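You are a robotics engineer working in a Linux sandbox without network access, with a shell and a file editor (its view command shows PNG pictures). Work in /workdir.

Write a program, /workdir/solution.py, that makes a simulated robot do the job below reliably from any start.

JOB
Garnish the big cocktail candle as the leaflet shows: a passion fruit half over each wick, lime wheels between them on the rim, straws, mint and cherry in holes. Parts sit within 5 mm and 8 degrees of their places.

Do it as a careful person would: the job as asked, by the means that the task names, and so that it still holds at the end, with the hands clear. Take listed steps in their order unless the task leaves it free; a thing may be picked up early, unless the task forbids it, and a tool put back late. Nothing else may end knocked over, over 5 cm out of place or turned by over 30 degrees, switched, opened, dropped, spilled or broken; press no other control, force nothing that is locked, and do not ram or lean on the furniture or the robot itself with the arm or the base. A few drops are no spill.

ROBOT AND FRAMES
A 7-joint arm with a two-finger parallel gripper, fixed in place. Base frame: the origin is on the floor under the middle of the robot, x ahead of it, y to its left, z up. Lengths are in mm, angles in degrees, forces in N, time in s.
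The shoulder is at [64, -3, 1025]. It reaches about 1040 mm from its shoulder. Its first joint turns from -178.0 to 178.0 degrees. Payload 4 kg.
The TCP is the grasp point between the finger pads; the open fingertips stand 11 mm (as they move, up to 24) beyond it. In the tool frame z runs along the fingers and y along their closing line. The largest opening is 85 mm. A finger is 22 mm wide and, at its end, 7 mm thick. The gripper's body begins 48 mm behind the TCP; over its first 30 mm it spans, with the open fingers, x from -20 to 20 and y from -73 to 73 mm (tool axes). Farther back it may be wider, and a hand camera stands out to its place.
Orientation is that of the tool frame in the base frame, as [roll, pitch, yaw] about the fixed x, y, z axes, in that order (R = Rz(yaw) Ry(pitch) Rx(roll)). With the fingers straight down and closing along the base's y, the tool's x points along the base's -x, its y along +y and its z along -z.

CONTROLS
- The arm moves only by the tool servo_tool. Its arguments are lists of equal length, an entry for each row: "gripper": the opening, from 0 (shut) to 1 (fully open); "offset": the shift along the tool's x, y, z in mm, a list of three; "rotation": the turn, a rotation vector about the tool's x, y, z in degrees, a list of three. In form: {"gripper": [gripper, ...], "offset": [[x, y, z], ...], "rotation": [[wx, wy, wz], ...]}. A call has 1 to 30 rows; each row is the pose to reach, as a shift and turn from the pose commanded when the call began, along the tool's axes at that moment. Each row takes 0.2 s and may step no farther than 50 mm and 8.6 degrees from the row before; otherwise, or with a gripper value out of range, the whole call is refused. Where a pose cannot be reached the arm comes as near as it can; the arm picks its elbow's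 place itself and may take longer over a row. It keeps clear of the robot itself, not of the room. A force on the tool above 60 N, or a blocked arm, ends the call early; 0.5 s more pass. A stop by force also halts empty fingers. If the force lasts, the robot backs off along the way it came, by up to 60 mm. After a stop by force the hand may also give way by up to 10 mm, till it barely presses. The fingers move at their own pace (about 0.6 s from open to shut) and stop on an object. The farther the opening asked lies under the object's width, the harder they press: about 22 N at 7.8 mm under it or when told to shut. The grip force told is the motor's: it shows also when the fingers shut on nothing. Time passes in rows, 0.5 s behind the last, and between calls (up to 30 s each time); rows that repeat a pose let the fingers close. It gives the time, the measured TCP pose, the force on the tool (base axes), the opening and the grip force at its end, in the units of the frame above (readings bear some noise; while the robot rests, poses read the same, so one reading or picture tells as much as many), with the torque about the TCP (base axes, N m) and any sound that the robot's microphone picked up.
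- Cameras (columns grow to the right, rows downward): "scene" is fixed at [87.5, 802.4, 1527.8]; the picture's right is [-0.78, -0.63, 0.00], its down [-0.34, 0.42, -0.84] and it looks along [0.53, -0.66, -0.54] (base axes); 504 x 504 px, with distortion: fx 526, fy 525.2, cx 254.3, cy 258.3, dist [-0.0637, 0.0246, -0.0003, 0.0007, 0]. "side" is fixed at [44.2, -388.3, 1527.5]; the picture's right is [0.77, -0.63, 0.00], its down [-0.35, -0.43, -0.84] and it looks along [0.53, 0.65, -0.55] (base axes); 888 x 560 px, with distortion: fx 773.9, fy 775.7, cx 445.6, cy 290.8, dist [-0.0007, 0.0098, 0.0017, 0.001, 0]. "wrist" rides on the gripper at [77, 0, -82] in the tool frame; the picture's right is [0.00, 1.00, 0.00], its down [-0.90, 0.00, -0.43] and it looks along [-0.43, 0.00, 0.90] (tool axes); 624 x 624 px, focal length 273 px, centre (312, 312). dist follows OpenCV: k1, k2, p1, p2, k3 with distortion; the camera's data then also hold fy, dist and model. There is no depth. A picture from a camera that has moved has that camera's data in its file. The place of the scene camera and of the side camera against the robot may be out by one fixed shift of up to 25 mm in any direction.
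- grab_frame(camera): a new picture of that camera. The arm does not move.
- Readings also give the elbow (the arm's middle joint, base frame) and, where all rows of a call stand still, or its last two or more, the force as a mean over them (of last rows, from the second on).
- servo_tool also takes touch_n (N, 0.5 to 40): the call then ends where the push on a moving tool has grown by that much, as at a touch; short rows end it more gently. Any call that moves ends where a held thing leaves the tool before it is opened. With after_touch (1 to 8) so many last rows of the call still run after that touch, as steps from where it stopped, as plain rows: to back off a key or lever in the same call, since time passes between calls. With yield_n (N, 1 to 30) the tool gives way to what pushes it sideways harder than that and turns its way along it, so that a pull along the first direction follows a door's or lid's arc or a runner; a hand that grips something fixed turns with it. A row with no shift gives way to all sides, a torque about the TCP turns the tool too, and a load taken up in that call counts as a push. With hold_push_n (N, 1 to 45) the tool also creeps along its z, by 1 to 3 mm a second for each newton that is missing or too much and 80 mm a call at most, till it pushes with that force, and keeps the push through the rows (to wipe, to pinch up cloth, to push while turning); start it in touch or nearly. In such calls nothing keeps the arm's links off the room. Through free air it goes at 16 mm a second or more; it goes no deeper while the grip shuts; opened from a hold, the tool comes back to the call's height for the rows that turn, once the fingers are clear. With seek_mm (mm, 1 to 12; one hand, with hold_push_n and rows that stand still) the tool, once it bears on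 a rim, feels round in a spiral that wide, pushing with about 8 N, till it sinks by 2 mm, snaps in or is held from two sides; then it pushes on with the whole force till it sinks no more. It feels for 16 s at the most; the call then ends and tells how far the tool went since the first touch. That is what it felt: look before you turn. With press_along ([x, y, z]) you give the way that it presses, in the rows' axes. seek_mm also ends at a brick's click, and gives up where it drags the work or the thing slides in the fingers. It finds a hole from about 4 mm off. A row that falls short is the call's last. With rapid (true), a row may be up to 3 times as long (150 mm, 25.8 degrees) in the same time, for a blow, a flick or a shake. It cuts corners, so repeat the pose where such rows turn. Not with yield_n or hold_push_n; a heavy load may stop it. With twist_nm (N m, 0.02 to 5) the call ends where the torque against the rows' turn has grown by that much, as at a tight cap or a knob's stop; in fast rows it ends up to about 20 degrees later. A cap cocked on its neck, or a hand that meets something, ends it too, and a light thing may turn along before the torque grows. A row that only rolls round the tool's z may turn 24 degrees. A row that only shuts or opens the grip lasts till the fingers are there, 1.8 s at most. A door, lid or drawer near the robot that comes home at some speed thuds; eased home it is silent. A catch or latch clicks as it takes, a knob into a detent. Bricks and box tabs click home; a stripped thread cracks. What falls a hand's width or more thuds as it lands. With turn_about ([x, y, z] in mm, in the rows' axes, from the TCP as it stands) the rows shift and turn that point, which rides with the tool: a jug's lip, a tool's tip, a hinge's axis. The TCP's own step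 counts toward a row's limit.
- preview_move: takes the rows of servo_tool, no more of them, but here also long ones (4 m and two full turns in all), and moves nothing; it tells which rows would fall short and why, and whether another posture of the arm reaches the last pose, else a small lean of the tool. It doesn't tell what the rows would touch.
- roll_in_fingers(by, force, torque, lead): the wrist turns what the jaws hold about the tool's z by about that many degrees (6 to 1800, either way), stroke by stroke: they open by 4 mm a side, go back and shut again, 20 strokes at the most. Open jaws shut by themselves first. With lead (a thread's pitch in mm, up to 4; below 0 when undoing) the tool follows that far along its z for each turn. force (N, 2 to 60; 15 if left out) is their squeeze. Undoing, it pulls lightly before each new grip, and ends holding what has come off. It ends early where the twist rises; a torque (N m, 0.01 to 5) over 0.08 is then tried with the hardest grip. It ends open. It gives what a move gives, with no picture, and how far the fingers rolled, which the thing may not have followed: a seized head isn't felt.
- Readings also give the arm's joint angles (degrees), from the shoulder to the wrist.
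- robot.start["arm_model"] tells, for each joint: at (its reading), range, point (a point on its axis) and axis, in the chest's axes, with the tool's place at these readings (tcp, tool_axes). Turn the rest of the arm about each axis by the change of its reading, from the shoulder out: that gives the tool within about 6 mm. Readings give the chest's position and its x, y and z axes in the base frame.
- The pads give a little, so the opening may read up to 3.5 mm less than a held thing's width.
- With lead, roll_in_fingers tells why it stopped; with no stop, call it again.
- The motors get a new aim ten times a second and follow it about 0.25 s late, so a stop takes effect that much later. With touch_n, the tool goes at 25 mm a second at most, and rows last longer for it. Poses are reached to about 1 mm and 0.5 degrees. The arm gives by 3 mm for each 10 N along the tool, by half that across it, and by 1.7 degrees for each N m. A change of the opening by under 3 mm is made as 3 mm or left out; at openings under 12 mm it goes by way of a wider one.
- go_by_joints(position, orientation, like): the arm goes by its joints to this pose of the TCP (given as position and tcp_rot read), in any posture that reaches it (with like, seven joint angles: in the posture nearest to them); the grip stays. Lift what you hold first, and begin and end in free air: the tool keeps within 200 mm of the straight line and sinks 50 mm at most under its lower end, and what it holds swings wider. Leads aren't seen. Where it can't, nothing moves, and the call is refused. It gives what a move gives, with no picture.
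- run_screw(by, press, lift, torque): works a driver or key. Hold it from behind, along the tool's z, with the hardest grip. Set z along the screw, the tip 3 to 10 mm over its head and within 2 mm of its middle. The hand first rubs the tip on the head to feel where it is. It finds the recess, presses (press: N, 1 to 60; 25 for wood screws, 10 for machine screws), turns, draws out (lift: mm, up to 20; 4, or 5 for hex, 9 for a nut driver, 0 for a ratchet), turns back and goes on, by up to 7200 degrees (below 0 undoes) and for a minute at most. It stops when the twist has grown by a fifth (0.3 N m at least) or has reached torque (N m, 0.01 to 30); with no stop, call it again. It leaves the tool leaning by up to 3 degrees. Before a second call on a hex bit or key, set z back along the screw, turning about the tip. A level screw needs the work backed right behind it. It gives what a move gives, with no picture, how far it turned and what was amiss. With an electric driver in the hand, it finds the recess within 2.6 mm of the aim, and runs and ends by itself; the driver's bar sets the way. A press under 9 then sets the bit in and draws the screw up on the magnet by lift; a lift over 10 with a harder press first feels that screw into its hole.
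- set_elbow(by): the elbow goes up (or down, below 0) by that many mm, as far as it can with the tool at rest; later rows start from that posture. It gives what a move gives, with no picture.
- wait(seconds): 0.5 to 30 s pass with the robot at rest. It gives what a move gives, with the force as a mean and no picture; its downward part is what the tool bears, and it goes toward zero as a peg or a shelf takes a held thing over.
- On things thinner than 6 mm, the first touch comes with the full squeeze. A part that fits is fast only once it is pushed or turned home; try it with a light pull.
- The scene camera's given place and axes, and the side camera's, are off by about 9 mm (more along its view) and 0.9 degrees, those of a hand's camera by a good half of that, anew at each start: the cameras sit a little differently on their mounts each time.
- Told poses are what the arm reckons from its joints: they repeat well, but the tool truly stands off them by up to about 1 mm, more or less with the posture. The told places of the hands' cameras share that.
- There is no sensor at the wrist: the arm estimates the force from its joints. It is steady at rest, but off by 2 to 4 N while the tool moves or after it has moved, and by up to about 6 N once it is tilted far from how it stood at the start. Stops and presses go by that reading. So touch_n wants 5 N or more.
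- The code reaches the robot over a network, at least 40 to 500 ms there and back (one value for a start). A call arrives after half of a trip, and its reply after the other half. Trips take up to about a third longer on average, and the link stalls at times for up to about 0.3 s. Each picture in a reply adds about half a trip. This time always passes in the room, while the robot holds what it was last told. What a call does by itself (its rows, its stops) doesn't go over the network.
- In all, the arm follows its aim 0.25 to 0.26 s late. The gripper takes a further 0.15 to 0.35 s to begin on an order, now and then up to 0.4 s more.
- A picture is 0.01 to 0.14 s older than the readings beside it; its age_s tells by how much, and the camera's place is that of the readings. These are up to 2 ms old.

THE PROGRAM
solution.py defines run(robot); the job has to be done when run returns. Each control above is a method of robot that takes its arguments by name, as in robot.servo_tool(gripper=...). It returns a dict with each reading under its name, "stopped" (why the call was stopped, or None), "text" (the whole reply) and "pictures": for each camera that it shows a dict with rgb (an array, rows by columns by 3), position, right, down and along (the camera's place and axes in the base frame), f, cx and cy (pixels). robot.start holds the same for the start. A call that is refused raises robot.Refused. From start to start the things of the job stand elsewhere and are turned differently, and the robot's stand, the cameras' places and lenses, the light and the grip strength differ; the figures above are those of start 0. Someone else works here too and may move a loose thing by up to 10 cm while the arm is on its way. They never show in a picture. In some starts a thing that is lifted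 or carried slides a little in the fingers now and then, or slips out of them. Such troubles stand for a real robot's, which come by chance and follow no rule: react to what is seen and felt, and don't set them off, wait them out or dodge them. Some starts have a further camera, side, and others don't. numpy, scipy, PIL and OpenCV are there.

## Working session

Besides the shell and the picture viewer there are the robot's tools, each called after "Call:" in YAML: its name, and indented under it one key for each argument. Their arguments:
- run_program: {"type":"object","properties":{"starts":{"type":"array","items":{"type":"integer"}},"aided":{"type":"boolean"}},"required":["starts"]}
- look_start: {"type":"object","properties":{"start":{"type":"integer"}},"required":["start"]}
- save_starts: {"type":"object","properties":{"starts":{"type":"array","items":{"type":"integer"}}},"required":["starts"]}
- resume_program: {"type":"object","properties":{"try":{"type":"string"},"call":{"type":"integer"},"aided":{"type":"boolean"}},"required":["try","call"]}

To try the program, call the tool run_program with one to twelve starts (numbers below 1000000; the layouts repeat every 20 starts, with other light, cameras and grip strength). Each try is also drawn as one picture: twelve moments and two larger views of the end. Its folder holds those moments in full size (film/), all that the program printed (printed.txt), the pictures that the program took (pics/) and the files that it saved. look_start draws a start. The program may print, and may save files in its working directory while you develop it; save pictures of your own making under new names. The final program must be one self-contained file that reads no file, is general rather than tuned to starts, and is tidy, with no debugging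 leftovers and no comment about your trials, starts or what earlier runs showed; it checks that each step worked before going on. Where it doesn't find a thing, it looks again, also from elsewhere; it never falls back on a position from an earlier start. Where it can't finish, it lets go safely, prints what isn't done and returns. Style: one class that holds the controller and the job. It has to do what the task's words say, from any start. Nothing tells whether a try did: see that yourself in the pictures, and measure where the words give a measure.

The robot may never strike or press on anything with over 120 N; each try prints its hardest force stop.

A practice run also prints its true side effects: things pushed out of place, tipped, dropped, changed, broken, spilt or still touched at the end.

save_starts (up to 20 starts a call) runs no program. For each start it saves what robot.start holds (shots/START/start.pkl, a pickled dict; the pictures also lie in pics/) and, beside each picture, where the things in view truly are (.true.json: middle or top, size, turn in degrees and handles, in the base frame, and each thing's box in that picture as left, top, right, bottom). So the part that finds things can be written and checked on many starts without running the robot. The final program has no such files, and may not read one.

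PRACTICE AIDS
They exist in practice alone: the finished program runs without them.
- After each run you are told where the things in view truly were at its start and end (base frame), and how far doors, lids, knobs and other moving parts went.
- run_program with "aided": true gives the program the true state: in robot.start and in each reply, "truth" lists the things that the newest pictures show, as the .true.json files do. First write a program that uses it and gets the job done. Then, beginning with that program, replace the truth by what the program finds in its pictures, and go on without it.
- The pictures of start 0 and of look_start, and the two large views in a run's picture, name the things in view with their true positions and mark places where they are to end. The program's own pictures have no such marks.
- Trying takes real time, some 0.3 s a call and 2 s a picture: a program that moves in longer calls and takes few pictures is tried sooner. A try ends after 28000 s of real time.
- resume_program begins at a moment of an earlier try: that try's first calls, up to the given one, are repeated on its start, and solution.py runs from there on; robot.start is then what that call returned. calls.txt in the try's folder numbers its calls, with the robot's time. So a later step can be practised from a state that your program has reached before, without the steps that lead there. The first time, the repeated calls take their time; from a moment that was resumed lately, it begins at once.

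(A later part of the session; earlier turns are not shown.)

```bash
cd /workdir/dev && ls && cat mk.sh && wc -l p1_vision.py p2_job.py p3_debug.py p4_collect.py && cat p1_vision.py
```

```text
a.png
an.py
b.png
ba.py
base.py
d.py
mint.py
mk.sh
mont.py
ov.py
p1_old.py
p1_vision.py
p2_job.py
p2_old.py
p3_debug.py
p4_collect.py
prog.py
t0.py
t1.py
t10.py
t11.py
t12.py
t13.py
t14.py
t15.py
t16.py
t2.py
t3.py
t4.py
t5.py
t6.py
t7.py
t8.py
t9.py
u.py
cd /workdir/dev; cat p1_vision.py p2_job.py > prog.py; if [ "$1" = final ]; then cp prog.py ../solution.py; else cat prog.py p3_debug.py > ../solution.py; fi; python -c "import prog"
  505 p1_vision.py
  582 p2_job.py
   69 p3_debug.py
   31 p4_collect.py
 1187 total
"""Garnish the big cocktail candle in the leaflet's order.

Everything is measured with the hand camera: 3D models of the candle and the parts are found by
colour and then fitted to the picture's edges, on the bench, in the fingers and once in place.
Lengths are in mm and angles in degrees; a pose is a 4 x 4 matrix in the base frame.
"""
import itertools
from types import SimpleNamespace as Record

import cv2
import numpy as np
from scipy.optimize import least_squares
from scipy.spatial.transform import Rotation

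X, Y, Z = np.eye(3)


# ---------------------------------------------------------------- geometry

def pose(rotation=np.eye(3), origin=(0, 0, 0)):
    result = np.eye(4)
    result[:3, :3], result[:3, 3] = rotation, origin
    return result


def turn(vector):
    return Rotation.from_rotvec(vector, degrees=True).as_matrix()


def turn_of(rotation):
    return Rotation.from_matrix(rotation).as_rotvec(degrees=True)


def swing(start, end):
    """The smallest rotation that takes one direction to another."""
    return Rotation.align_vectors([end], [start])[0].as_matrix()


def put(frame, points):
    return np.asarray(points, float) @ frame[:3, :3].T + frame[:3, 3]


def shifted(frame, shift):
    return pose(frame[:3, :3], frame[:3, 3] + shift)


def radial(degrees):
    angle = np.radians(degrees)
    return np.stack([np.cos(angle), np.sin(angle), 0 * angle], -1)


def circle(radius, height=0.0, count=24):
    return radius * radial(np.arange(count) * 360 / count) + height * Z


def angle_between(a, b):
    return np.degrees(np.arctan2(np.linalg.norm(np.cross(a, b)), np.dot(a, b)))


def bearing(direction):
    return np.degrees(np.arctan2(direction[1], direction[0]))


def ramp(value, low, high):
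    return np.clip((value - low) / (high - low), 0, 1)


def hand(yaw, lean=0.0):
    """Tool axes, fingers down. The camera looks toward the bearing `yaw`; `lean` raises its view."""
    return turn(yaw * Z) @ np.diag([-1.0, 1.0, -1.0]) @ turn(-lean * Y)


def spins(angles):
    return [turn(angle * Z) for angle in angles]


# ---------------------------------------------------------------- the robot

SHOULDER = np.array([60.0, 0.0, 1025.0])
UPPER_ARM, FOREARM, HAND_LENGTH = 420.0, 314.0, 309.5
EASY_REACH, EASY_BEND, EASY_TWIST = 712.0, 111.0, 145.0
CAMERA_MOUNT = pose(Rotation.from_euler("xyz", [-25.47, 0, 90], degrees=True).as_matrix(), [77, 0, -81.6])
FULL_GAP = 85.0


def fingertip(gap):
    """How far the fingertips stand beyond the TCP."""
    return np.sqrt(57 ** 2 - (gap / 2 - 6) ** 2) - 32.8


def gripper_boxes(gap):
    """Low and high corners, in the tool frame, of boxes round the fingers and the hand."""
    inner, tip = gap / 2, fingertip(gap)
    finger = np.array([[[-11, inner, tip - 38], [11, inner + 7.5, tip]],
                       [[-11, inner + 5, tip - 38], [11, inner + 16, tip - 11]],
                       [[-19, inner + 1, -48], [19, 42 + 0.37 * gap, tip - 38]]])
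    body = np.array([[[-22, -73, -78], [22, 73, -48]],
                     [[-48, -48, -300], [48, 48, -78]],
                     [[-100, -30, -150], [100, 30, -78]]])
    return np.concatenate([finger, np.sort(finger * [1, -1, 1], axis=1), body])


def gripper_corners(gap):
    return gripper_boxes(gap)[:, np.indices((2, 2, 2)).reshape(3, -1).T, [0, 1, 2]].reshape(-1, 3)


def clearance(tool, gap, points):
    """The distance from the hand to the nearest of these points."""
    local = put(np.linalg.inv(tool), points)
    local = local[np.hypot(local[:, 0], local[:, 1]) < 125]
    boxes = gripper_boxes(gap)[:, None]
    outside = np.maximum(boxes[..., 0, :] - local, local - boxes[..., 1, :]).clip(0)
    return np.linalg.norm(outside, axis=2).min(initial=20)


def twist(tool):
    """How far the wrist is rolled from the middle of its range."""
    upright = swing(tool[:3, 2], -Z) @ tool[:3, :3]
    return (bearing(upright[:, 1]) - 90 - bearing(tool[:3, 3] - SHOULDER)) % 360 - 180


def strain(tool):
    """Above zero where the arm would have to stretch, or the wrist to bend, too far for this pose."""
    arm = put(tool, -HAND_LENGTH * Z) - SHOULDER
    length = np.linalg.norm(arm)
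    dip = np.degrees(np.arccos(np.clip((FOREARM ** 2 + length ** 2 - UPPER_ARM ** 2) / (2 * FOREARM * length), -1, 1)))
    forearm = turn(dip * radial(bearing(arm) + 90)) @ arm
    return max(length - EASY_REACH, 4 * (angle_between(forearm, tool[:3, 2]) - EASY_BEND))


def leanings(tool, pivot):
    """This pose, leaned about the pivot ever farther toward the robot, which brings the wrist nearer."""
    for lean in range(0, 46, 3):
        rotation = turn(lean * radial(bearing(tool[:3, 3] - SHOULDER) - 90))
        yield pose(rotation, pivot - rotation @ pivot) @ tool


# ---------------------------------------------------------------- the things
# A shape has convex `solids` (corners, edge tone), painted `lines` (points, direction out of the
# tone, surface normal, edge tone) and `probes` (points, tone, share of them that should show it).

WAX_HEIGHT = 78.0                      # of the wax's top over the bench
RIM_RADIUS, RIM_HEIGHT = 77.5, 25.0    # heights on the candle count from the wax's top
WICK_RADIUS, WICK_HEIGHT = 36.0, 34.0
HOLE_RADIUS, HOLE_DEPTH, CHAMFER = 40.0, 28.0, 1.25
STRIPE_PITCH, STRIPE_WIDTH = 110 / 6, 7.7


def ring_line(radius, height, slope, tone, outward=1):
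    """A circle on a surface that slopes by so many degrees; the tone lies inside it if `outward` is 1."""
    spokes = circle(1, count=int(24 + 3 * radius))
    cos, sin = radial(slope)[:2]
    return radius * spokes + height * Z, outward * (cos * spokes - sin * Z), sin * spokes + cos * Z, tone


def lathe(*profile):
    return np.vstack([circle(radius, height, 32) for radius, height in profile])


def rod(low, high, count):
    return np.linspace(low, high, count)[:, None] * Z


def fruit_shape():
    bowl = lathe((9.5, 0), (15, 3.5), (18.5, 8), (20.3, 13), (21, 18.5), (20.9, 20.7))
    return Record(solids=[(bowl, "any")], centre=14 * Z,
                  lines=[ring_line(20.9, 19.0, 80, "pith"), ring_line(16.25, 21, 0, "any"),
                         ring_line(15.5, 19.7, -60, "any"), ring_line(2.5, 18.5, 0, "dark")],
                  probes=[(circle(18.2, 21, 16), "white", 1.0), (circle(8, 19, 12), "orange", 0.5)])


def lime_shape():
    disc = np.vstack([circle(24, side, 64) for side in (-3.5, 3.5)])[:, [0, 2, 1]]
    inside = np.vstack([22 * radial(np.linspace(-60, 240, 14)) + side * Z for side in (-2.5, 2.5)])
    return Record(solids=[(disc, "green")], centre=0 * Z, lines=[],
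                  probes=[(inside[:, [0, 2, 1]], "green", 1.0)])


def mint_shape():
    solids = [(lathe((1.6, 0), (1.6, 65)), "green"),
              (lathe((1.5, 65), (5.6, 69), (5.6, 86), (3, 90)), "green")]
    inside = []
    for offset, root, wide, tip in ((0, (3, 77), (12.2, 81.4), (19, 84.6)), (60, (2, 83), (7.4, 89.6), (13.7, 96.9))):
        leaf = np.array([[root[0], 3.5, root[1]], [root[0], -3.5, root[1]], [wide[0], 5.6, wide[1]],
                         [wide[0], -5.6, wide[1]], [tip[0], 0, tip[1]]])
        for k in range(3):
            corners = leaf @ turn((offset + 120 * k) * Z).T
            solids.append((np.vstack([corners - 0.5 * Z, corners + 0.5 * Z]), "green"))
            inside.append(0.75 * corners[2:] + 0.25 * corners.mean(0))
    return Record(solids=solids, centre=84.6 * Z, lines=[],
                  probes=[(np.vstack(inside + [rod(70, 88, 4)]), "green", 1.0)])


def cherry_shape():
    ball = lathe(*(10.2 * radial(np.linspace(-85, 85, 18))[:, :2])) + 69.5 * Z
    inside = 8.5 * np.vstack([circle(1, 0, 8), circle(0.7, 0.7, 6), circle(0.7, -0.7, 6)]) + 69.5 * Z
    return Record(solids=[(lathe((1.6, 0), (1.6, 60)), "tan"), (ball, "red")], centre=69.5 * Z, lines=[],
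                  probes=[(inside, "red", 1.0)])


def straw_shape():
    lines = []
    for side in (-1, 1):
        angles = np.arange(-360, 7 * 360, 15.0)
        heights = angles / 360 * STRIPE_PITCH + side * STRIPE_WIDTH / 2
        angles, heights = angles[abs(heights - 55) < 53], heights[abs(heights - 55) < 53]
        normals = radial(-angles)
        along = 4 * radial(-angles - 90) + STRIPE_PITCH / (2 * np.pi) * Z
        across = np.cross(normals, along / np.linalg.norm(along, axis=1, keepdims=True))
        lines.append((4 * normals + heights[:, None] * Z, across * np.sign(across[:, 2:]) * side, normals, "pink"))
    return Record(solids=[(lathe((3.92, 0), (3.92, 110)), "any")], centre=95 * Z, lines=lines,
                  probes=[(rod(low, low + 2 * STRIPE_PITCH, 18), "rosy", 0.5) for low in (28, 52, 73)])


WAX = Record(centre=0 * Z, probes=[(np.vstack([circle(r, 0, r // 3) for r in (25, 45, 60, 70)]), "yellow", 1.0),
                                   (circle(100), "plain", 1.0)])
CANDLE_CLOUD = np.vstack([circle(r, h, 96) for r, h in ((76, RIM_HEIGHT), (80, RIM_HEIGHT), (80, 0), (80, -25))]
                         + [WICK_RADIUS * radial(angle) + rod(4, WICK_HEIGHT, 6) for angle in (60, 180, 300)]
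                         + [circle(r, 0, r) for r in range(5, 80, 10)])


def candle_shape(holes, parts):
    """The candle's wax with these places' holes open and with those parts (shape, pose) on it."""
    probes = []
    for place in holes:
        probes.append((place.mouth + circle(place.bore - 1.2, 0, 6), "hole", 1.0))
        probes.append((place.mouth + circle(place.bore + 2.2, 0, 6), "clear", 0.8))
    for shape, frame in parts:
        points, name, share = shape.probes[0]
        probes.append((put(frame, points), name, 0.7 * share))
    return Record(centre=0 * Z, probes=probes)


# The leaflet's origin is the right end of its foot; its y runs along the foot and it leans back toward x.
LEAFLET_WIDTH, LEAFLET_RISE = 420.0, np.array([135.0, 0.0, 265.0])
LEAFLET_CLOUD = np.vstack([np.linspace(0, LEAFLET_RISE, 21) + y * Y for y in np.linspace(0, LEAFLET_WIDTH, 29)])
LEAFLET = Record(centre=0 * Z, probes=[(np.linspace(10 * Y, 250 * Y, 16) + 0.025 * LEAFLET_RISE, "paper", 0.9),
                                       (np.linspace(10 * Y, 250 * Y, 16) - 6 * X, "wood", 0.8),
                                       (np.linspace(0.03, 0.4, 8)[:, None] * LEAFLET_RISE + 6 * Y, "paper", 0.9),
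                                       (np.linspace(-10 * Y, -80 * Y, 8) + 0.025 * LEAFLET_RISE, "wood", 0.9)])


def cloud_of(shape):
    """Points all over the shape's surface."""
    points = []
    for corners, _ in shape.solids:
        low, high = corners[:, 2].min(), corners[:, 2].max()
        points.append(corners[::1 + len(corners) // 100])
        points += [corners[corners[:, 2] == low][::4] + rise * Z for rise in np.arange(5, high - low, 5) if high - low > 50]
    return np.vstack(points)


# ---------------------------------------------------------------- pictures
# A view has the colours `rgb`, the poses `camera` and `tool`, the fingers' `gap` and the lens.

SIZE_SLACK = 1.2   # percent
SHARED_TONES = {"any": 0.0, "tan": 0.4, "red": 0.7}   # may also lie outside an edge, and count this much there


def tone(view, name):
    """A map of the picture that is high where it shows this tone."""
    if name not in view.maps:
        r, g, b = cv2.split(cv2.GaussianBlur(view.rgb, (0, 0), 0.7) + 6)
        view.maps[name] = {
            "any": lambda: np.ones_like(r),
            "green": lambda: ramp(g / r, 1.02, 1.15) * ramp(g / b, 1.04, 1.15),
            "red": lambda: ramp(r / g, 1.6, 2.2) * ramp(r / b, 1.4, 1.8),
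            "tan": lambda: ramp(r / g, 1.15, 1.25) * ramp(r / g, 2.0, 1.7) * ramp(b / g, 0.35, 0.5) * ramp(b / g, 0.95, 0.85),
            "pink": lambda: ramp(r / g, 1.3, 1.7) * ramp(b / g, 0.9, 1.05),
            "rosy": lambda: ramp((r - 3 * g + 2 * b) / r, 0.04, 0.2) * ramp(r / b, 1.1, 1.3),
            "orange": lambda: ramp(b / r, 0.5, 0.35),
            "yellow": lambda: ramp((g - b) / (abs(r - b) + 1), 0.55, 0.66) * ramp(b / g, 0.82, 0.7) * ramp(r / g, 0.95, 1.05),
            "plain": lambda: 1 - tone(view, "yellow"),
            "white": lambda: ramp(b / r, 0.7, 0.84) * ramp(g, 50, 80),
            "paper": lambda: ramp(b / r, 0.8, 0.88),
            "wood": lambda: 1 - tone(view, "paper"),
            "light": lambda: np.log(view.rgb[..., :2].mean(2) + 10),
            "pith": lambda: 2 * np.log(g),
            "dark": lambda: -4 * np.log(r + g / 2),
            "hole": lambda: ramp(r / cv2.medianBlur(r.clip(0, 255).astype(np.uint8), 41), 0.85, 0.55),
            "clear": lambda: 1 - tone(view, "hole"),
        }[name]().astype(np.float32)
    return view.maps[name]


def project(view, points):
    local = (points - view.camera[:3, 3]) @ view.camera[:3, :3]
    return view.centre + view.focal * local[..., :2] / np.maximum(local[..., 2:], 1.0)


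def back_project(view, pixels, height):
    """Where the rays through these pixels meet a level plane."""
    flat = (np.asarray(pixels, float) - view.centre) / view.focal
    rays = np.concatenate([flat, np.ones_like(flat[..., :1])], -1) @ view.camera[:3, :3].T
    return view.camera[:3, 3] + rays * (height - view.camera[2, 3]) / rays[..., 2:]


def sample(image, pixels):
    flat = pixels.reshape(-1, 2).astype(np.float32)
    padded = np.resize(flat, (len(flat) // 1024 + 1, 1024, 2))
    values = cv2.remap(image, padded, None, cv2.INTER_LINEAR)
    return values.reshape((-1,) + image.shape[2:])[:len(flat)].reshape(pixels.shape[:-1] + image.shape[2:])


def hull(view, corners):
    """A convex solid's outline: its corners' indices, their pixels and the sides' outward normals."""
    pixels = project(view, corners)
    order = cv2.convexHull(pixels.astype(np.float32), returnPoints=False)[:, 0]
    pixels = pixels[order]
    sides = np.roll(pixels, -1, 0) - pixels
    lengths = np.linalg.norm(sides, axis=1) + 1e-9
    return Record(order=order, pixels=pixels, lengths=lengths, normals=sides[:, ::-1] * [1, -1] / lengths[:, None])


def covers(outline, pixels, margin):
    return (pixels @ outline.normals.T - (outline.pixels * outline.normals).sum(1)).max(1) < margin


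def in_sight(view, points, others=(), floor=0.0):
    """Which points the camera sees over the level `floor`, past the gripper and the `others` (shape, pose)."""
    pixels = project(view, points)
    seen = np.all((pixels > 8) & (pixels < np.array(view.rgb.shape[1::-1]) - 9), axis=1) & (points[:, 2] > floor)
    to_tool = np.linalg.inv(view.tool)
    eye = put(to_tool, view.camera[:3, 3])
    rays = put(to_tool, points) - eye + 1e-9
    for box in gripper_boxes(view.gap)[:7] + np.array([[-0.7, -0.5, 0], [0.7, 0.5, 0.7]]):
        cuts = np.sort((box[:, None] - eye) / rays, axis=0)
        seen &= cuts[0].max(1) > np.minimum(cuts[1].min(1), 1)
    depths = np.linalg.norm(rays, axis=1)
    for shape, frame in others:
        for corners, _ in shape.solids:
            corners = put(frame, corners)
            behind = depths > np.linalg.norm(corners.mean(0) - view.camera[:3, 3])
            seen &= ~(behind & covers(hull(view, corners), pixels, 2.0))
    return seen


def model_edges(shape, frame, view, others, floor):
    """Points of the shape that should lie on edges in this view, their normals there and their tones."""
    points, normals, tones = [], [], []
    outlines = [hull(view, put(frame, corners)) for corners, _ in shape.solids]
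    for (corners, name), outline in zip(shape.solids, outlines):
        ends = np.cumsum(outline.lengths)
        count = int(np.clip(ends[-1] / 1.5, 8, 400))
        run = (np.arange(count) + 0.5) * ends[-1] / count
        side = np.searchsorted(ends, run)
        first, second = corners[outline.order][side], corners[np.roll(outline.order, -1)][side]
        found = second + (first - second) * ((ends[side] - run) / outline.lengths[side])[:, None]
        free = np.ones(count, bool)
        for other in outlines:
            if other is not outline:
                free &= ~covers(other, project(view, put(frame, found)), 1.5)
        points.append(found[free])
        normals.append(outline.normals[side][free])
        tones += [name] * free.sum()
    eye = put(np.linalg.inv(frame), view.camera[:3, 3])
    for found, across, facing, name in shape.lines:
        front = ((eye - found) * facing).sum(1) > 0.3 * np.linalg.norm(eye - found, axis=1)
        found, across, facing = found[front], across[front], facing[front]
        here, ahead, out = (project(view, put(frame, found + step)) for step in (0, np.cross(facing, across), across))
        normal = (ahead - here)[:, ::-1] * [1, -1]
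        normal *= (np.sign((normal * (out - here)).sum(1)) / np.linalg.norm(normal, axis=1))[:, None]
        points.append(found)
        normals.append(normal)
        tones += [name] * len(found)
    points, normals = np.vstack(points + [np.zeros((0, 3))]), np.vstack(normals + [np.zeros((0, 2))])
    seen = in_sight(view, put(frame, points), others, floor)
    return points[seen], normals[seen], np.array(tones, str)[seen]


def match_edges(shape, frame, view, reach, others=(), floor=0.0):
    """Look across each model edge, up to `reach` pixels, for the picture's edge of the right tone."""
    points, normals, tones = model_edges(shape, frame, view, others, floor)
    if not len(points):
        return Record(view=view, points=points, normals=normals, tones=tones, goal=np.zeros(0), weight=np.zeros(0))
    pixels = project(view, put(frame, points))
    steps = np.arange(-reach - 2, reach + 2.1, 0.5)
    lines = pixels[:, None] + normals[:, None] * steps[:, None]
    sideways = normals[:, None, ::-1] * [0.7, -0.7]
    colours = sum(sample(view.rgb, lines + k * sideways) for k in (-1, 0, 1)) / 3
    slope = np.linalg.norm(colours[:, 4:] - colours[:, :-4], axis=2)
    below, peak, above = slope[:, 1:-3], slope[:, 2:-2], slope[:, 3:-1]
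    gate = np.zeros_like(peak)
    for name in set(tones):
        level = sample(tone(view, name), lines[tones == name])
        gate[tones == name] = level[:, :-8] - SHARED_TONES.get(name, 1) * level[:, 8:]
    steps = steps[4:-4]
    merit = gate.clip(0, 1) * ramp(peak, 4, 16) * ((peak >= below) & (peak > above))
    best = np.arange(len(points)), np.argmax(merit * peak ** 0.5 * np.exp(-0.5 * (steps / reach) ** 2), axis=1)
    bend = np.minimum(below[best] - 2 * peak[best] + above[best], -1e-6)
    offset = steps[best[1]] + np.clip(0.25 * (below[best] - above[best]) / bend, -0.25, 0.25)
    return Record(view=view, points=points, normals=normals, tones=tones, weight=merit[best],
                  goal=(pixels * normals).sum(1) + offset)


def misses(match, frame):
    """How far, in pixels, the picture's edges lie outside the model's."""
    return match.goal - (project(match.view, put(frame, match.points)) * match.normals).sum(1)


def fit(shape, guess, views, slack, starts=(0,), others=(), floor=0.0, axes=np.eye(3)):
    """Fit a pose to the views' edges. `slack` is how far it may shift along and turn about `axes`.

    Each of the `starts` is a first shift and turn, and the best fit from them is kept. Its `score` is
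    the share of the visible model edges that lie on edges of the pictures. The size may vary a little,
    so that blur is not taken for a change of distance.
    """
    pivot = put(guess, shape.centre)
    slack = np.append(slack, SIZE_SLACK)

    def moved(change, sized=True):
        rotation = turn(axes @ change[3:6]) * (1 + sized * change[6] / 100)
        return pose(rotation, pivot + axes @ change[:3] - rotation @ pivot) @ guess

    def errors(matches, change):
        frame = moved(change)
        return np.concatenate([misses(match, frame) for match in matches])

    def refined(change, reaches):
        for reach in reaches:
            matches = [match_edges(shape, moved(change), view, reach, others, floor) for view in views]
            weight = np.concatenate([match.weight for match in matches])
            error = errors(matches, change)
            slopes = np.stack([error - errors(matches, change + 0.1 * step) for step in np.eye(7)], 1) * 10 * slack
            for width in (reach, reach / 2, reach / 3):
                trust = 0.4 * weight / (1 + (error / width) ** 2) ** 2
                normal = slopes.T @ (trust[:, None] * slopes) + np.eye(7)
                change = change + slack * np.linalg.solve(normal, slopes.T @ (trust * error) - change / slack)
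                error = errors(matches, change)
        hits = np.sum(ramp(abs(error), 1.5, 0.5) * ramp(weight, 0, 0.4))
        return Record(pose=moved(change, False), change=change, score=hits / max(len(error), 30), edges=len(error),
                      merit=hits - 0.4 * len(error) - 0.7 * np.sum((change / slack) ** 2))

    tries = [refined(np.zeros(7) + start, (4, 3, 2)) for start in starts]
    return refined(max(tries, key=lambda found: found.merit).change, (2, 2))


def variations(**values):
    """All mixes of these shifts (x, y, z) and turns (rx, ry, rz), as starts for a fit."""
    ticks = [values.get(name, [0]) for name in ("x", "y", "z", "rx", "ry", "rz", "size")]
    return np.stack(np.meshgrid(*ticks), -1).reshape(-1, 7)


def grid(middle, reach, step):
    """Points that fill a box; `reach` and `step` have a value for each axis."""
    ticks = [np.arange(-(r // s), r // s + 1) * s for r, s in zip(reach, step)]
    return middle + np.stack(np.meshgrid(*ticks), -1).reshape(-1, 3)


def vote(shape, views, places, rotations, limit=6, apart=12.0, floor=0.0):
    """The poses, of all `places` for the shape's centre and all `rotations`, whose colours suit best.

    The views that have a place in sight must agree on it; of several views, two at least must see it.
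    """
    seen = np.array([in_sight(view, places) for view in views])
    enough = seen.sum(0) >= min(2, len(views))
    places, shares = places[enough], seen[:, enough] / seen[:, enough].sum(0)
    best, choice = np.zeros(len(places)), np.zeros(len(places), int)
    for index, rotation in enumerate(rotations):
        score, live = np.ones(len(places)), np.arange(len(places))
        for (points, name, part), (view, share) in itertools.product(shape.probes, zip(views, shares)):
            if len(live):
                shown = sample(tone(view, name), project(view, places[live, None] + (points - shape.centre) @ rotation.T))
                shown = np.minimum(shown.mean(1) / part, 0.9 + 0.1 * shown.mean(1))
                score[live] *= (floor + (1 - floor) * shown) ** share[live]
                live = live[score[live] > np.maximum(best[live], 0.1)]
        best[live], choice[live] = score[live], index
    found = []
    while len(found) < limit and best.size and best.max() > 0:
        k = best.argmax()
        rotation = rotations[choice[k]]
        found.append(Record(pose=pose(rotation, places[k] - rotation @ shape.centre), score=best[k]))
        best[np.linalg.norm(places - places[k], axis=1) < apart] = 0
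    return found


def spots(view, name, height, radius, step):
    """Points at this height that show the tone within `radius`, one for every `step` pixels."""
    size = 2 * int(radius * view.focal / (view.camera[2, 3] - height)) + 1
    near = cv2.dilate(tone(view, name), np.ones((size, size), np.uint8))[::step, ::step]
    points = back_project(view, np.argwhere(near > 0.6)[:, ::-1] * step, height)
    return points[in_sight(view, points) & (np.linalg.norm(points - view.camera[:3, 3], axis=1) < 700)]


def coloured(shape, views, places, radius):
    """The places near which all views show the shape's first tone."""
    for view in views:
        distance = np.median(np.linalg.norm(places - view.camera[:3, 3], axis=1)) if len(places) else 1e3
        size = 2 * int(radius * view.focal / distance) + 3
        near = cv2.dilate(tone(view, shape.probes[0][1]), np.ones((size, size), np.uint8))
        places = places[sample(near, project(view, places)) > 0.6] if len(places) else places
    return places


def hole_centre(view, guess, bore, spokes, reach=4.0):
    """The middle of a chamfered hole in the wax, sought along these `spokes` near `guess`; else None."""
    for step in (0.4, 0.1):
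        middles = grid(guess, (reach, reach, 0), (step, step, 1))
        merit = 0
        for radius, depth, most, weight in ((bore, CHAMFER, 0.4, 1), (bore + CHAMFER, 0, 0.15, 2)):
            inside, outside = (sample(tone(view, "light"), project(view, middles[:, None] + r * spokes - depth * Z))
                               for r in (radius - 0.3, radius + 0.3))
            merit = merit + weight * (outside - inside).clip(-0.02, most).mean(1)
        guess, reach = middles[merit.argmax()], 0.6
    return guess if merit.max() > 0.25 else None
```

```bash
cd /workdir/dev && sed -n 1,420p p2_job.py
```

```text
# ---------------------------------------------------------------- the job

def kind(name, shape, **facts):
    return Record(name=name, shape=shape, cloud=cloud_of(shape), **facts)


# rests: heights of its origin over the bench where it waits; pinch: the point between the pads;
# beyond: how far that lies beyond the TCP; width, spare: the opening on it, and more to go round it;
# yaws: the ways it can be gripped; spins: the turns that look different; entry: the length of its fit;
# slides: shifts and turns in the fingers from which to start looking for it.
FRUIT = kind("passion fruit half", fruit_shape(), tone="orange", rests=[8, 0], pinch=19 * Z, beyond=10,
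             width=40.5, spare=14, yaws=range(0, 360, 15), spins=[0], entry=WICK_HEIGHT,
             slides=variations(x=[-4, 0, 4], ry=[-6, 0, 6]))
LIME = kind("lime wheel", lime_shape(), tone="green", rests=[37], pinch=13 * Z, beyond=14,
            width=7, spare=16, yaws=[0, 180], spins=range(0, 180, 10), entry=22,
            slides=variations(x=[-4, 0, 4], z=[-3, 3]))
MINT = kind("mint sprig", mint_shape(), tone="green", rests=[5], pinch=84.6 * Z, beyond=12,
            width=34, spare=12, yaws=[0, 120, 240], spins=range(0, 120, 20), entry=HOLE_DEPTH,
            slides=variations(x=[-3, 0, 3], rx=[-5, 0, 5], ry=[-6, 0, 6]))
CHERRY = kind("cherry pick", cherry_shape(), tone="red", rests=[5], pinch=69.5 * Z, beyond=13,
              width=20.4, spare=12, yaws=range(0, 360, 15), spins=[0], entry=HOLE_DEPTH,
              slides=variations(x=[-3, 3], rx=[-10, -5, 0, 5, 10], ry=[-8, 0, 8]))
STRAW = kind("straw", straw_shape(), tone="rosy", rests=[6], pinch=96 * Z, beyond=13,
             width=8, spare=14, yaws=range(0, 360, 15), spins=[0], entry=HOLE_DEPTH,
             slides=variations(ry=[-5, 0, 5], rz=[0, 120, 240]))
KINDS = FRUIT, LIME, MINT, CHERRY, STRAW


def place(part, radius, angle, height, turns, bore=None):
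    """A part's seat in the candle's frame, whose x points from the middle of the wax to the cherry's hole."""
    mouth = radius * radial(angle)
    return Record(kind=part, mouth=mouth, bore=bore, number=angle,
                  seats=[pose(spin, mouth + height * Z) for spin in spins(angle + np.array(turns))])


ANY_TURN = range(0, 360, 10)
PLACES = ([place(FRUIT, WICK_RADIUS, angle, 0, ANY_TURN) for angle in (60, 180, 300)]
          + [place(LIME, RIM_RADIUS, angle, 27, [0, 180]) for angle in (0, 120, 240)]
          + [place(MINT, 0, 0, -HOLE_DEPTH, [60, 180, 300], bore=2.45),
             place(CHERRY, HOLE_RADIUS, 0, -HOLE_DEPTH, ANY_TURN, bore=2.45)]
          + [place(STRAW, HOLE_RADIUS, angle, -HOLE_DEPTH, ANY_TURN, bore=4.45) for angle in (120, 240)])

BENCH_HEIGHT = 900.0     # first guess
HOLDER_HEIGHT = 30.0     # of the board in which the straws, the mint and the cherry wait
APPROACH = 34.0          # the straight way down to a part, and up with it
HOVER = 16.0             # a part is lined up this far over its wick, rim or hole
RELEASE = 12.0           # the fingers open by this much to let go
TOUCH = 6.0              # N
LEANS = 0, -8, 8, -16, 16, -25, 25, -35, 35, -45, 45


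class Trouble(Exception):
    """The job can't go on."""


class Slipped(Exception):
    """The part is no longer in the fingers."""


class Garnisher:
    def __init__(self, robot):
        self.robot = robot
        self.reading = robot.start
        self.opening = FULL_GAP
        self.mount = CAMERA_MOUNT
        self.greys = []
        self.view = None     # the latest
        self.bench = BENCH_HEIGHT
        self.candle = None
        self.leaflet = None
        self.loose = []      # parts that wait: kind, pose
        self.seated = []     # parts on the candle: place, pose in the candle's frame
        self.held = None     # the part in the fingers: kind, pose in the tool frame, where it was taken

    # ------------------------------------------------------------ what stands where

    def things(self, without=None):
        """The parts that stand about, as (kind, pose)."""
        return ([(part.kind, part.pose) for part in self.loose if part is not without]
                + [(part.place.kind, self.candle @ part.pose) for part in self.seated if part is not without])

    def low_obstacles(self, without=None):
        clouds = [put(frame, part.cloud) for part, frame in self.things(without)]
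        return np.vstack(clouds + [put(self.candle, CANDLE_CLOUD)]) if self.candle is not None else np.zeros((0, 3))

    def tall_obstacles(self):
        return put(self.leaflet, LEAFLET_CLOUD) if self.leaflet is not None else np.zeros((0, 3))

    def obstacles(self, without=None):
        return np.vstack([self.low_obstacles(without), self.tall_obstacles()])

    def occluders(self, without=None):
        held = [(self.held.kind, self.tool @ self.held.pose)] if self.held and self.held is not without else []
        return [(part.shape, frame) for part, frame in self.things(without) + held]

    def open_places(self):
        return [place for place in PLACES if all(part.place is not place for part in self.seated)]

    def open_holes(self):
        return [place for place in self.open_places() if place.bore]

    # ------------------------------------------------------------ moving

    @property
    def tool(self):
        rotation = Rotation.from_euler("xyz", self.reading["tcp_rot"], degrees=True).as_matrix()
        return pose(rotation, self.reading["position"])

    def servo(self, shifts, turns, **guard):
        self.reading = self.robot.servo_tool(gripper=[self.opening / FULL_GAP] * len(shifts),
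                                             offset=np.asarray(shifts).tolist(), rotation=np.asarray(turns).tolist(), **guard)
        if self.held and self.reading["finger_gap"] < 2:
            self.held = None
            raise Slipped
        return not self.reading["stopped"]

    def move(self, target, step=35.0, touch=None):
        """Go straight to a pose, `step` mm a row; False where something stops the arm first."""
        start = self.tool
        roll = twist(target) - twist(start)
        if abs(roll) > 140:
            halfway = pose(start[:3, :3] @ turn(-roll / 2 * Z), (start + target)[:3, 3] / 2)
            if not self.move(self.raised(halfway), step, touch):
                return False
        for _ in range(12):
            change = np.linalg.inv(self.tool) @ target
            shift, spin = change[:3, 3], turn_of(change[:3, :3])
            rows = int(max(np.linalg.norm(shift) / step, np.linalg.norm(spin) / 8)) + 1
            shares = np.minimum(np.arange(1, min(rows + 1, 30) + 1) / rows, 1)[:, None]
            if not self.servo(shares * shift, shares * spin, **({"touch_n": touch} if touch else {})):
                return False
            if rows <= 30:
                break
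        return True

    def settle(self, target):
        """Take out what is left of the way to a pose; False if the arm doesn't get there."""
        for _ in range(3):
            change = np.linalg.inv(self.tool) @ target
            if np.linalg.norm(change[:3, 3]) < 0.25 and np.linalg.norm(turn_of(change[:3, :3])) < 0.15:
                break
            self.move(target, 10)
        return np.linalg.norm((self.tool - target)[:3, 3]) < 2

    def grip(self, opening):
        self.opening = float(np.clip(opening, 0, FULL_GAP))
        self.servo(np.zeros((3, 3)), np.zeros((3, 3)))

    def easiest(self, tools):
        """The first of these poses that is within easy reach and clear of the leaflet, else the nearest to that."""
        points = self.tall_obstacles()
        return min(tools, key=lambda tool: max(0, strain(tool), 12 - clearance(tool, self.opening, points)))

    def raised(self, tool):
        """This pose, high enough for the hand and what it holds to pass over everything."""
        points, pivot = gripper_corners(self.opening), tool[:3, 3]
        if self.held:
            points, pivot = np.vstack([points, put(self.held.pose, self.held.kind.cloud)]), put(tool, self.held.pose[:3, 3])
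        top = self.low_obstacles()[:, 2].max(initial=self.bench + 120) + 14
        return self.easiest(shifted(one, max(0, top - put(one, points)[:, 2].min()) * Z) for one in leanings(tool, pivot))

    def travel(self, target):
        """Go up, across and down to a pose."""
        over = self.raised(target)
        for waypoint, touch in ((self.raised(self.tool), None), (over, None), (target, 2 * TOUCH)):
            far = np.linalg.norm((waypoint - self.tool)[:3, 3]) > 2 or waypoint is over
            if far and not self.move(waypoint, touch=touch):
                raise Trouble(f"the arm was stopped on its way ({self.reading['stopped']})")

    # ------------------------------------------------------------ looking

    def look(self):
        picture = self.robot.grab_frame(camera="wrist")["pictures"]["wrist"]
        rgb = np.float32(picture["rgb"])
        self.greys.append(rgb[590:620, 280:340].mean((0, 1)))   # the gripper's body is a neutral grey
        grey = np.mean(self.greys, axis=0)
        self.view = Record(rgb=rgb * np.float32(grey.mean() / grey), maps={}, tool=self.tool, camera=self.tool @ self.mount,
                           gap=self.reading["finger_gap"], focal=picture["f"],
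                           centre=np.array([picture["cx"], picture["cy"]]) - 0.5)
        return self.view

    def look_at(self, point, yaw, lean, distance, aside=0.0, above=0.0):
        """Take a picture that shows the point from this far, so much aside of its middle and above it."""
        axes = hand(yaw, lean)
        stand = pose(axes, point - axes @ put(self.mount, [aside, -above, distance]))
        self.travel(self.raised(self.easiest(leanings(stand, point))))
        return self.look()

    def look_down_at(self, point, yaw=180, height=240):
        """A picture from straight above, with the point well clear of the fingers and of what they hold."""
        return self.look_at(point, yaw, 0, 0.9 * height, above=0.43 * height)

    def holes_in(self, view, candle, others=()):
        """The open holes that this view should show, each with its middle, or None if it isn't near its place."""
        found = []
        for place in self.open_holes():
            guess, spokes = put(candle, place.mouth), circle(1, count=36)
            spokes = spokes[in_sight(view, guess + (place.bore + CHAMFER) * spokes, others)]
            if len(spokes) >= 22:
                found.append((place, hole_centre(view, guess, place.bore, spokes)))
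        return found

    def match_candle(self, view, middle, reach, yaws):
        shape = candle_shape(self.open_holes(), [(part.place.kind.shape, part.pose) for part in self.seated])
        found = vote(shape, [view], grid(middle, reach, (2, 2, 6)), spins(yaws), 1, floor=0.25)
        return found[0].pose if found and found[0].score > 0.86 ** len(shape.probes) else None

    def find_candle(self):
        """Search the bench for the candle, then tell its turn from straight above."""
        level = self.bench + WAX_HEIGHT
        for x, y in ((550, 0), (550, 200), (550, -200), (700, 0)):
            view = self.look_down_at(np.array([x, y, level]), height=380)
            for disc in vote(WAX, [view], spots(view, "yellow", level, 30, 4), [np.eye(3)], limit=2, apart=120):
                for yaw in (180, 130) if disc.score > 0.35 else ():
                    view = self.look_down_at(disc.pose[:3, 3], yaw)
                    candle = self.match_candle(view, disc.pose[:3, 3], (30, 30, 12), range(0, 360, 3))
                    if candle is not None:
                        return candle
        raise Trouble("the candle was not found")

    def calibrate(self):
        """Look at the holes from all sides, and solve for the camera's mount and the candle's pose."""
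        for _ in range(3):
            self.candle = rough = self.find_candle()
            middle, yaw = np.append(rough[:2, 3], self.bench + WAX_HEIGHT), bearing(rough[:3, 0])
            sightings = []
            for stand in ((180, -20, 200, -75), (180, -20, 200, 75), (90, -5, 190), (180, 0, 180), (270, -5, 190), (270, -25, 250, 60)):
                view = self.look_at(middle, *stand)
                candle = self.match_candle(view, middle, (22, 22, 12), yaw + np.arange(-6, 7, 2))
                if candle is not None:
                    sightings += [(view, place.mouth, project(view, point))
                                  for place, point in self.holes_in(view, candle) if point is not None]

            def solved(change):
                return (CAMERA_MOUNT @ pose(turn(change[3:6]), change[:3]),
                        pose(turn((yaw + change[9]) * Z), middle + change[6:9]))

            def errors(change):
                mount, candle = solved(change)
                for view, _, _ in sightings:
                    view.camera = view.tool @ mount
                misfit = [project(view, put(candle, mouth)) - pixel for view, mouth, pixel in sightings]
                return np.append(misfit, 0.2 * change / [6, 6, 8, 1, 1, 1, 30, 30, 10, 5])

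            result = least_squares(errors, np.zeros(10), loss="soft_l1", f_scale=0.4)
            if len(sightings) >= 16 and np.percentile(abs(result.fun), 90) < 0.8:
                self.mount, self.candle = solved(result.x)
                self.bench = self.candle[2, 3] - WAX_HEIGHT
                return
        raise Trouble("the candle's holes could not be measured")

    def track_candle(self, view):
        """Whether the candle stands where it is thought to; None if the view can't tell. Holes refine its pose."""
        holes = self.holes_in(view, self.candle, self.occluders())
        mouths = np.array([place.mouth for place, middle in holes if middle is not None])
        middles = np.array([middle for _, middle in holes if middle is not None])

        def moved(change):
            return shifted(self.candle, [change[0], change[1], 0]) @ pose(turn(change[2] * Z))

        if len(mouths):
            result = least_squares(lambda change: np.append(put(moved(change), mouths) - middles, change * [0.03, 0.03, 0.3]),
                                   np.zeros(3), loss="soft_l1", f_scale=0.3)
            if np.median(np.linalg.norm(put(moved(result.x), mouths) - middles, axis=1)) < 0.8:
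                self.candle = moved(result.x)
                return True
        fruits = [self.fit_seated(part, [view]) for part in self.seated if part.place.kind is FRUIT]
        if any(found.score > 0.5 and found.shift < 4 for found in fruits):
            return True
        return False if holes or any(found.edges > 100 for found in fruits) else None

    def check_candle(self):
        """Look at the candle from where nothing hides it, and search for it if it has been moved."""
        for _ in range(3):
            if self.track_candle(self.look_down_at(self.candle[:3, 3])):
                return
            candle = self.find_candle()
            self.candle = pose(candle[:3, :3], np.append(candle[:2, 3], self.bench + WAX_HEIGHT))
        raise Trouble("the candle was not found again")

    def free(self, places):
        """Those of the places that aren't in or behind the leaflet."""
        if self.leaflet is None:
            return places
        x, y, z = put(np.linalg.inv(self.leaflet), places).T
        return places[(x < z * LEAFLET_RISE[0] / LEAFLET_RISE[2] - 8) | (y < -5) | (y > LEAFLET_WIDTH + 5)]

    def survey(self, offset=(0, 0)):
        """Find the leaflet, and list the parts that wait on the bench."""
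        middle = np.append(self.candle[:2, 3] + offset, self.bench + 50)
        views = [self.look_at(middle + side * Y, 180, -10, 360, above=90) for side in (-200, -60, 80, 220)]
        corners = grid(np.append(self.candle[:2, 3] + [150, 0], self.bench), (120, 250, 0), (4, 4, 1))
        for leaflet in vote(LEAFLET, views, corners, spins(range(-12, 13, 3)), limit=int(not any(offset))):
            self.leaflet = leaflet.pose if leaflet.score > 0.5 else self.leaflet
        self.loose = []
        for part in KINDS:
            places = self.free(np.vstack([spots(view, part.tone, self.bench + rest + part.shape.centre[2], 12, 2)
                                          for view in views for rest in part.rests]))
            places = places[np.linalg.norm(places[:, :2] - self.candle[:2, 3], axis=1) > 95]
            found = [Record(kind=part, pose=one.pose, score=one.score)
                     for one in vote(part.shape, views, places, spins(part.spins), limit=5, apart=25) if one.score > 0.5]
            for one in found:
                fitted = self.fit_loose(one, views, [3, 3, 2, 3, 3, 8])
                one.pose, one.score = fitted.pose, one.score * fitted.score
            wanted = sum(place.kind is part for place in self.open_places())
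            self.loose += sorted((one for one in found if one.score > 0.3), key=lambda one: -one.score)[:wanted]

    def fit_part(self, kind, guess, views, slack, starts, others, floor, axes=np.eye(3)):
        if kind is STRAW:   # its stripes may stand at any turn about its axis
            slack = np.append(slack[:5], 400)
        return fit(kind.shape, guess, views, slack, starts, others, floor, axes)

    def fit_loose(self, part, views, slack, shifts=(0,)):
        floor = self.bench + HOLDER_HEIGHT + 1 if part.kind in (MINT, CHERRY, STRAW) else 0
        turns = {STRAW.name: [0, 120, 240], MINT.name: [-15, 15]}.get(part.kind.name, [0])
        return self.fit_part(part.kind, part.pose, views, slack, variations(x=shifts, y=shifts, rz=turns), self.occluders(part), floor)

    def fit_seated(self, part, views):
        """Fit a part near its seat, and tell how far it stands from there."""
        kind, seat = part.place.kind, self.candle @ part.pose
        starts = variations(rz=[0, 120, 240]) if kind is STRAW else variations(x=[-1.5, 1.5], y=[-1.5, 1.5])
        found = self.fit_part(kind, seat, views, [3, 3, 1 + len(views), 4, 4, 6], starts, self.occluders(part), self.candle[2, 3] + 1)
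        middle = kind.cloud.mean(0)
        found.shift = np.linalg.norm(put(found.pose, middle) - put(seat, middle))
        found.tilt = angle_between(found.pose[:3, 2], Z)
        return found

    # ------------------------------------------------------------ planning a grip

    def grip_on(self, kind, yaw, lean):
        """The tool's pose in the part's frame. A leaning hand rises, so that no finger goes deeper for it."""
        axes, (cos, sin, _) = hand(yaw, lean), radial(abs(lean))
        past = fingertip(kind.width) - kind.beyond
        pinch = kind.pinch - 10 * radial(yaw) * (kind is MINT) + (past * (cos - 1) + 11 * sin) * Z
        return pose(axes, pinch - kind.beyond * axes[:, 2])

    def hand_cost(self, tool, gap, points, rise):
        """Low for a pose with room round the open hand, in easy reach up to `rise` above, and with little turning."""
        room = min(clearance(shifted(tool, share * rise * Z), gap, points) for share in (0, 0.4, 0.8))
        return (max(0, 9 - room) ** 2 + max(0, abs(twist(tool)) - EASY_TWIST) ** 2
                + max(0, strain(shifted(tool, rise * Z))) ** 2 + abs(twist(tool) - twist(self.tool)) / 100)

    def best_seat(self, place, held):
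        """For a part that is held like this, the turn that leaves the hand most room and the camera a view."""
        kind, points, others = place.kind, self.obstacles(), self.occluders(self.held)
        holes = [place] if place.bore else self.open_holes()
        rims = put(self.candle, np.vstack([hole.mouth + circle(hole.bore + 2, 0, 8) for hole in holes] or [0 * Z]))

        def rated(seat):
            tool = self.candle @ seat @ np.linalg.inv(held)
            hover = shifted(tool, (kind.entry + HOVER) * Z)
            view = Record(**{**vars(self.view), "tool": hover, "camera": hover @ self.mount, "gap": kind.width})
            hidden = 1 - in_sight(view, rims, others + [(kind.shape, hover @ held)]).mean()
            if place.bore:
                hidden += 1 - in_sight(view, put(hover @ held, rod(0, 30, 4)), others).mean()
            cost = self.hand_cost(tool, kind.width + RELEASE, points, kind.entry + HOVER)
            return Record(seat=seat, cost=cost + hidden * (20 if place.bore else 5))

        return min(map(rated, place.seats), key=lambda option: option.cost)

    def best_grip(self, part, place):
        """The grip that suits best, both where the part is and where it is to go."""
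        kind, points, best = part.kind, self.obstacles(part), Record(cost=np.inf)
        for lean in LEANS:
            grips = [self.grip_on(kind, yaw, lean) for yaw in kind.yaws]
            costs = [self.hand_cost(part.pose @ grip, kind.width + kind.spare, points, APPROACH) for grip in grips]
            cost, grip = min(costs) + abs(lean), grips[np.argmin(costs)]
            if cost < best.cost:
                cost += self.best_seat(place, np.linalg.inv(grip)).cost
                best = Record(cost=cost, grip=grip) if cost < best.cost else best
        return best.grip

    # ------------------------------------------------------------ picking

    def examine(self, part, place):
        """Measure a waiting part from two sides and end above it; returns the grasp, or None if it's gone."""
        grip = self.best_grip(part, place)
        grasp = part.pose @ grip
        self.opening = FULL_GAP
        aside = 70 * grasp[:3, 1] * np.sign(grasp[:3, 1] @ (self.tool - grasp)[:3, 3])
        views = []
        for shift in (aside + 60 * Z, 40 * Z):
            self.travel(self.raised(shifted(grasp, shift)))
            views.append(self.look())
        found = self.fit_loose(part, views, [5, 5, 3, 3, 3, 15], shifts=(-3, 0, 3))
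        part.score = found.score
        if found.score < 0.5:
            return None
        part.pose = self.turned_like(part.kind, found.pose, part.pose)
        return part.pose @ grip

    @staticmethod
    def turned_like(kind, frame, other):
        """For a round part, this pose with the other's turn about its axis."""
        if kind in (LIME, MINT):
            return frame
        return pose(swing(other[:3, 2], frame[:3, 2]) @ other[:3, :3], frame[:3, 3])

    def take(self, part, grasp):
        """Grip a part and lift it out of its holder; False if it is no longer there."""
        kind, above = part.kind, shifted(grasp, APPROACH * Z)
        self.opening = kind.width + kind.spare
        if self.move(above, 15, 2 * TOUCH) and self.settle(above):
            found = self.fit_loose(part, [self.look()], [3, 3, 1, 2, 2, 5])
            part.score = found.score
            still = np.linalg.norm(put(found.pose, kind.pinch) - put(part.pose, kind.pinch)) < 4
            if found.score > 0.4 and still and self.move(grasp, 4, TOUCH) and self.settle(grasp):
                self.grip(0)
                if self.reading["finger_gap"] > kind.width + 4:
                    self.grip(0)
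                if abs(self.reading["finger_gap"] - kind.width) < 4:
                    self.loose = [other for other in self.loose if other is not part]
                    self.held = Record(kind=kind, pose=np.linalg.inv(self.tool) @ part.pose, home=part.pose)
                    self.move(shifted(self.tool, 30 * part.pose[:3, 2]), 4)
                    return True
                self.grip(kind.width + kind.spare)
            self.move(above, 10)
        return False
```

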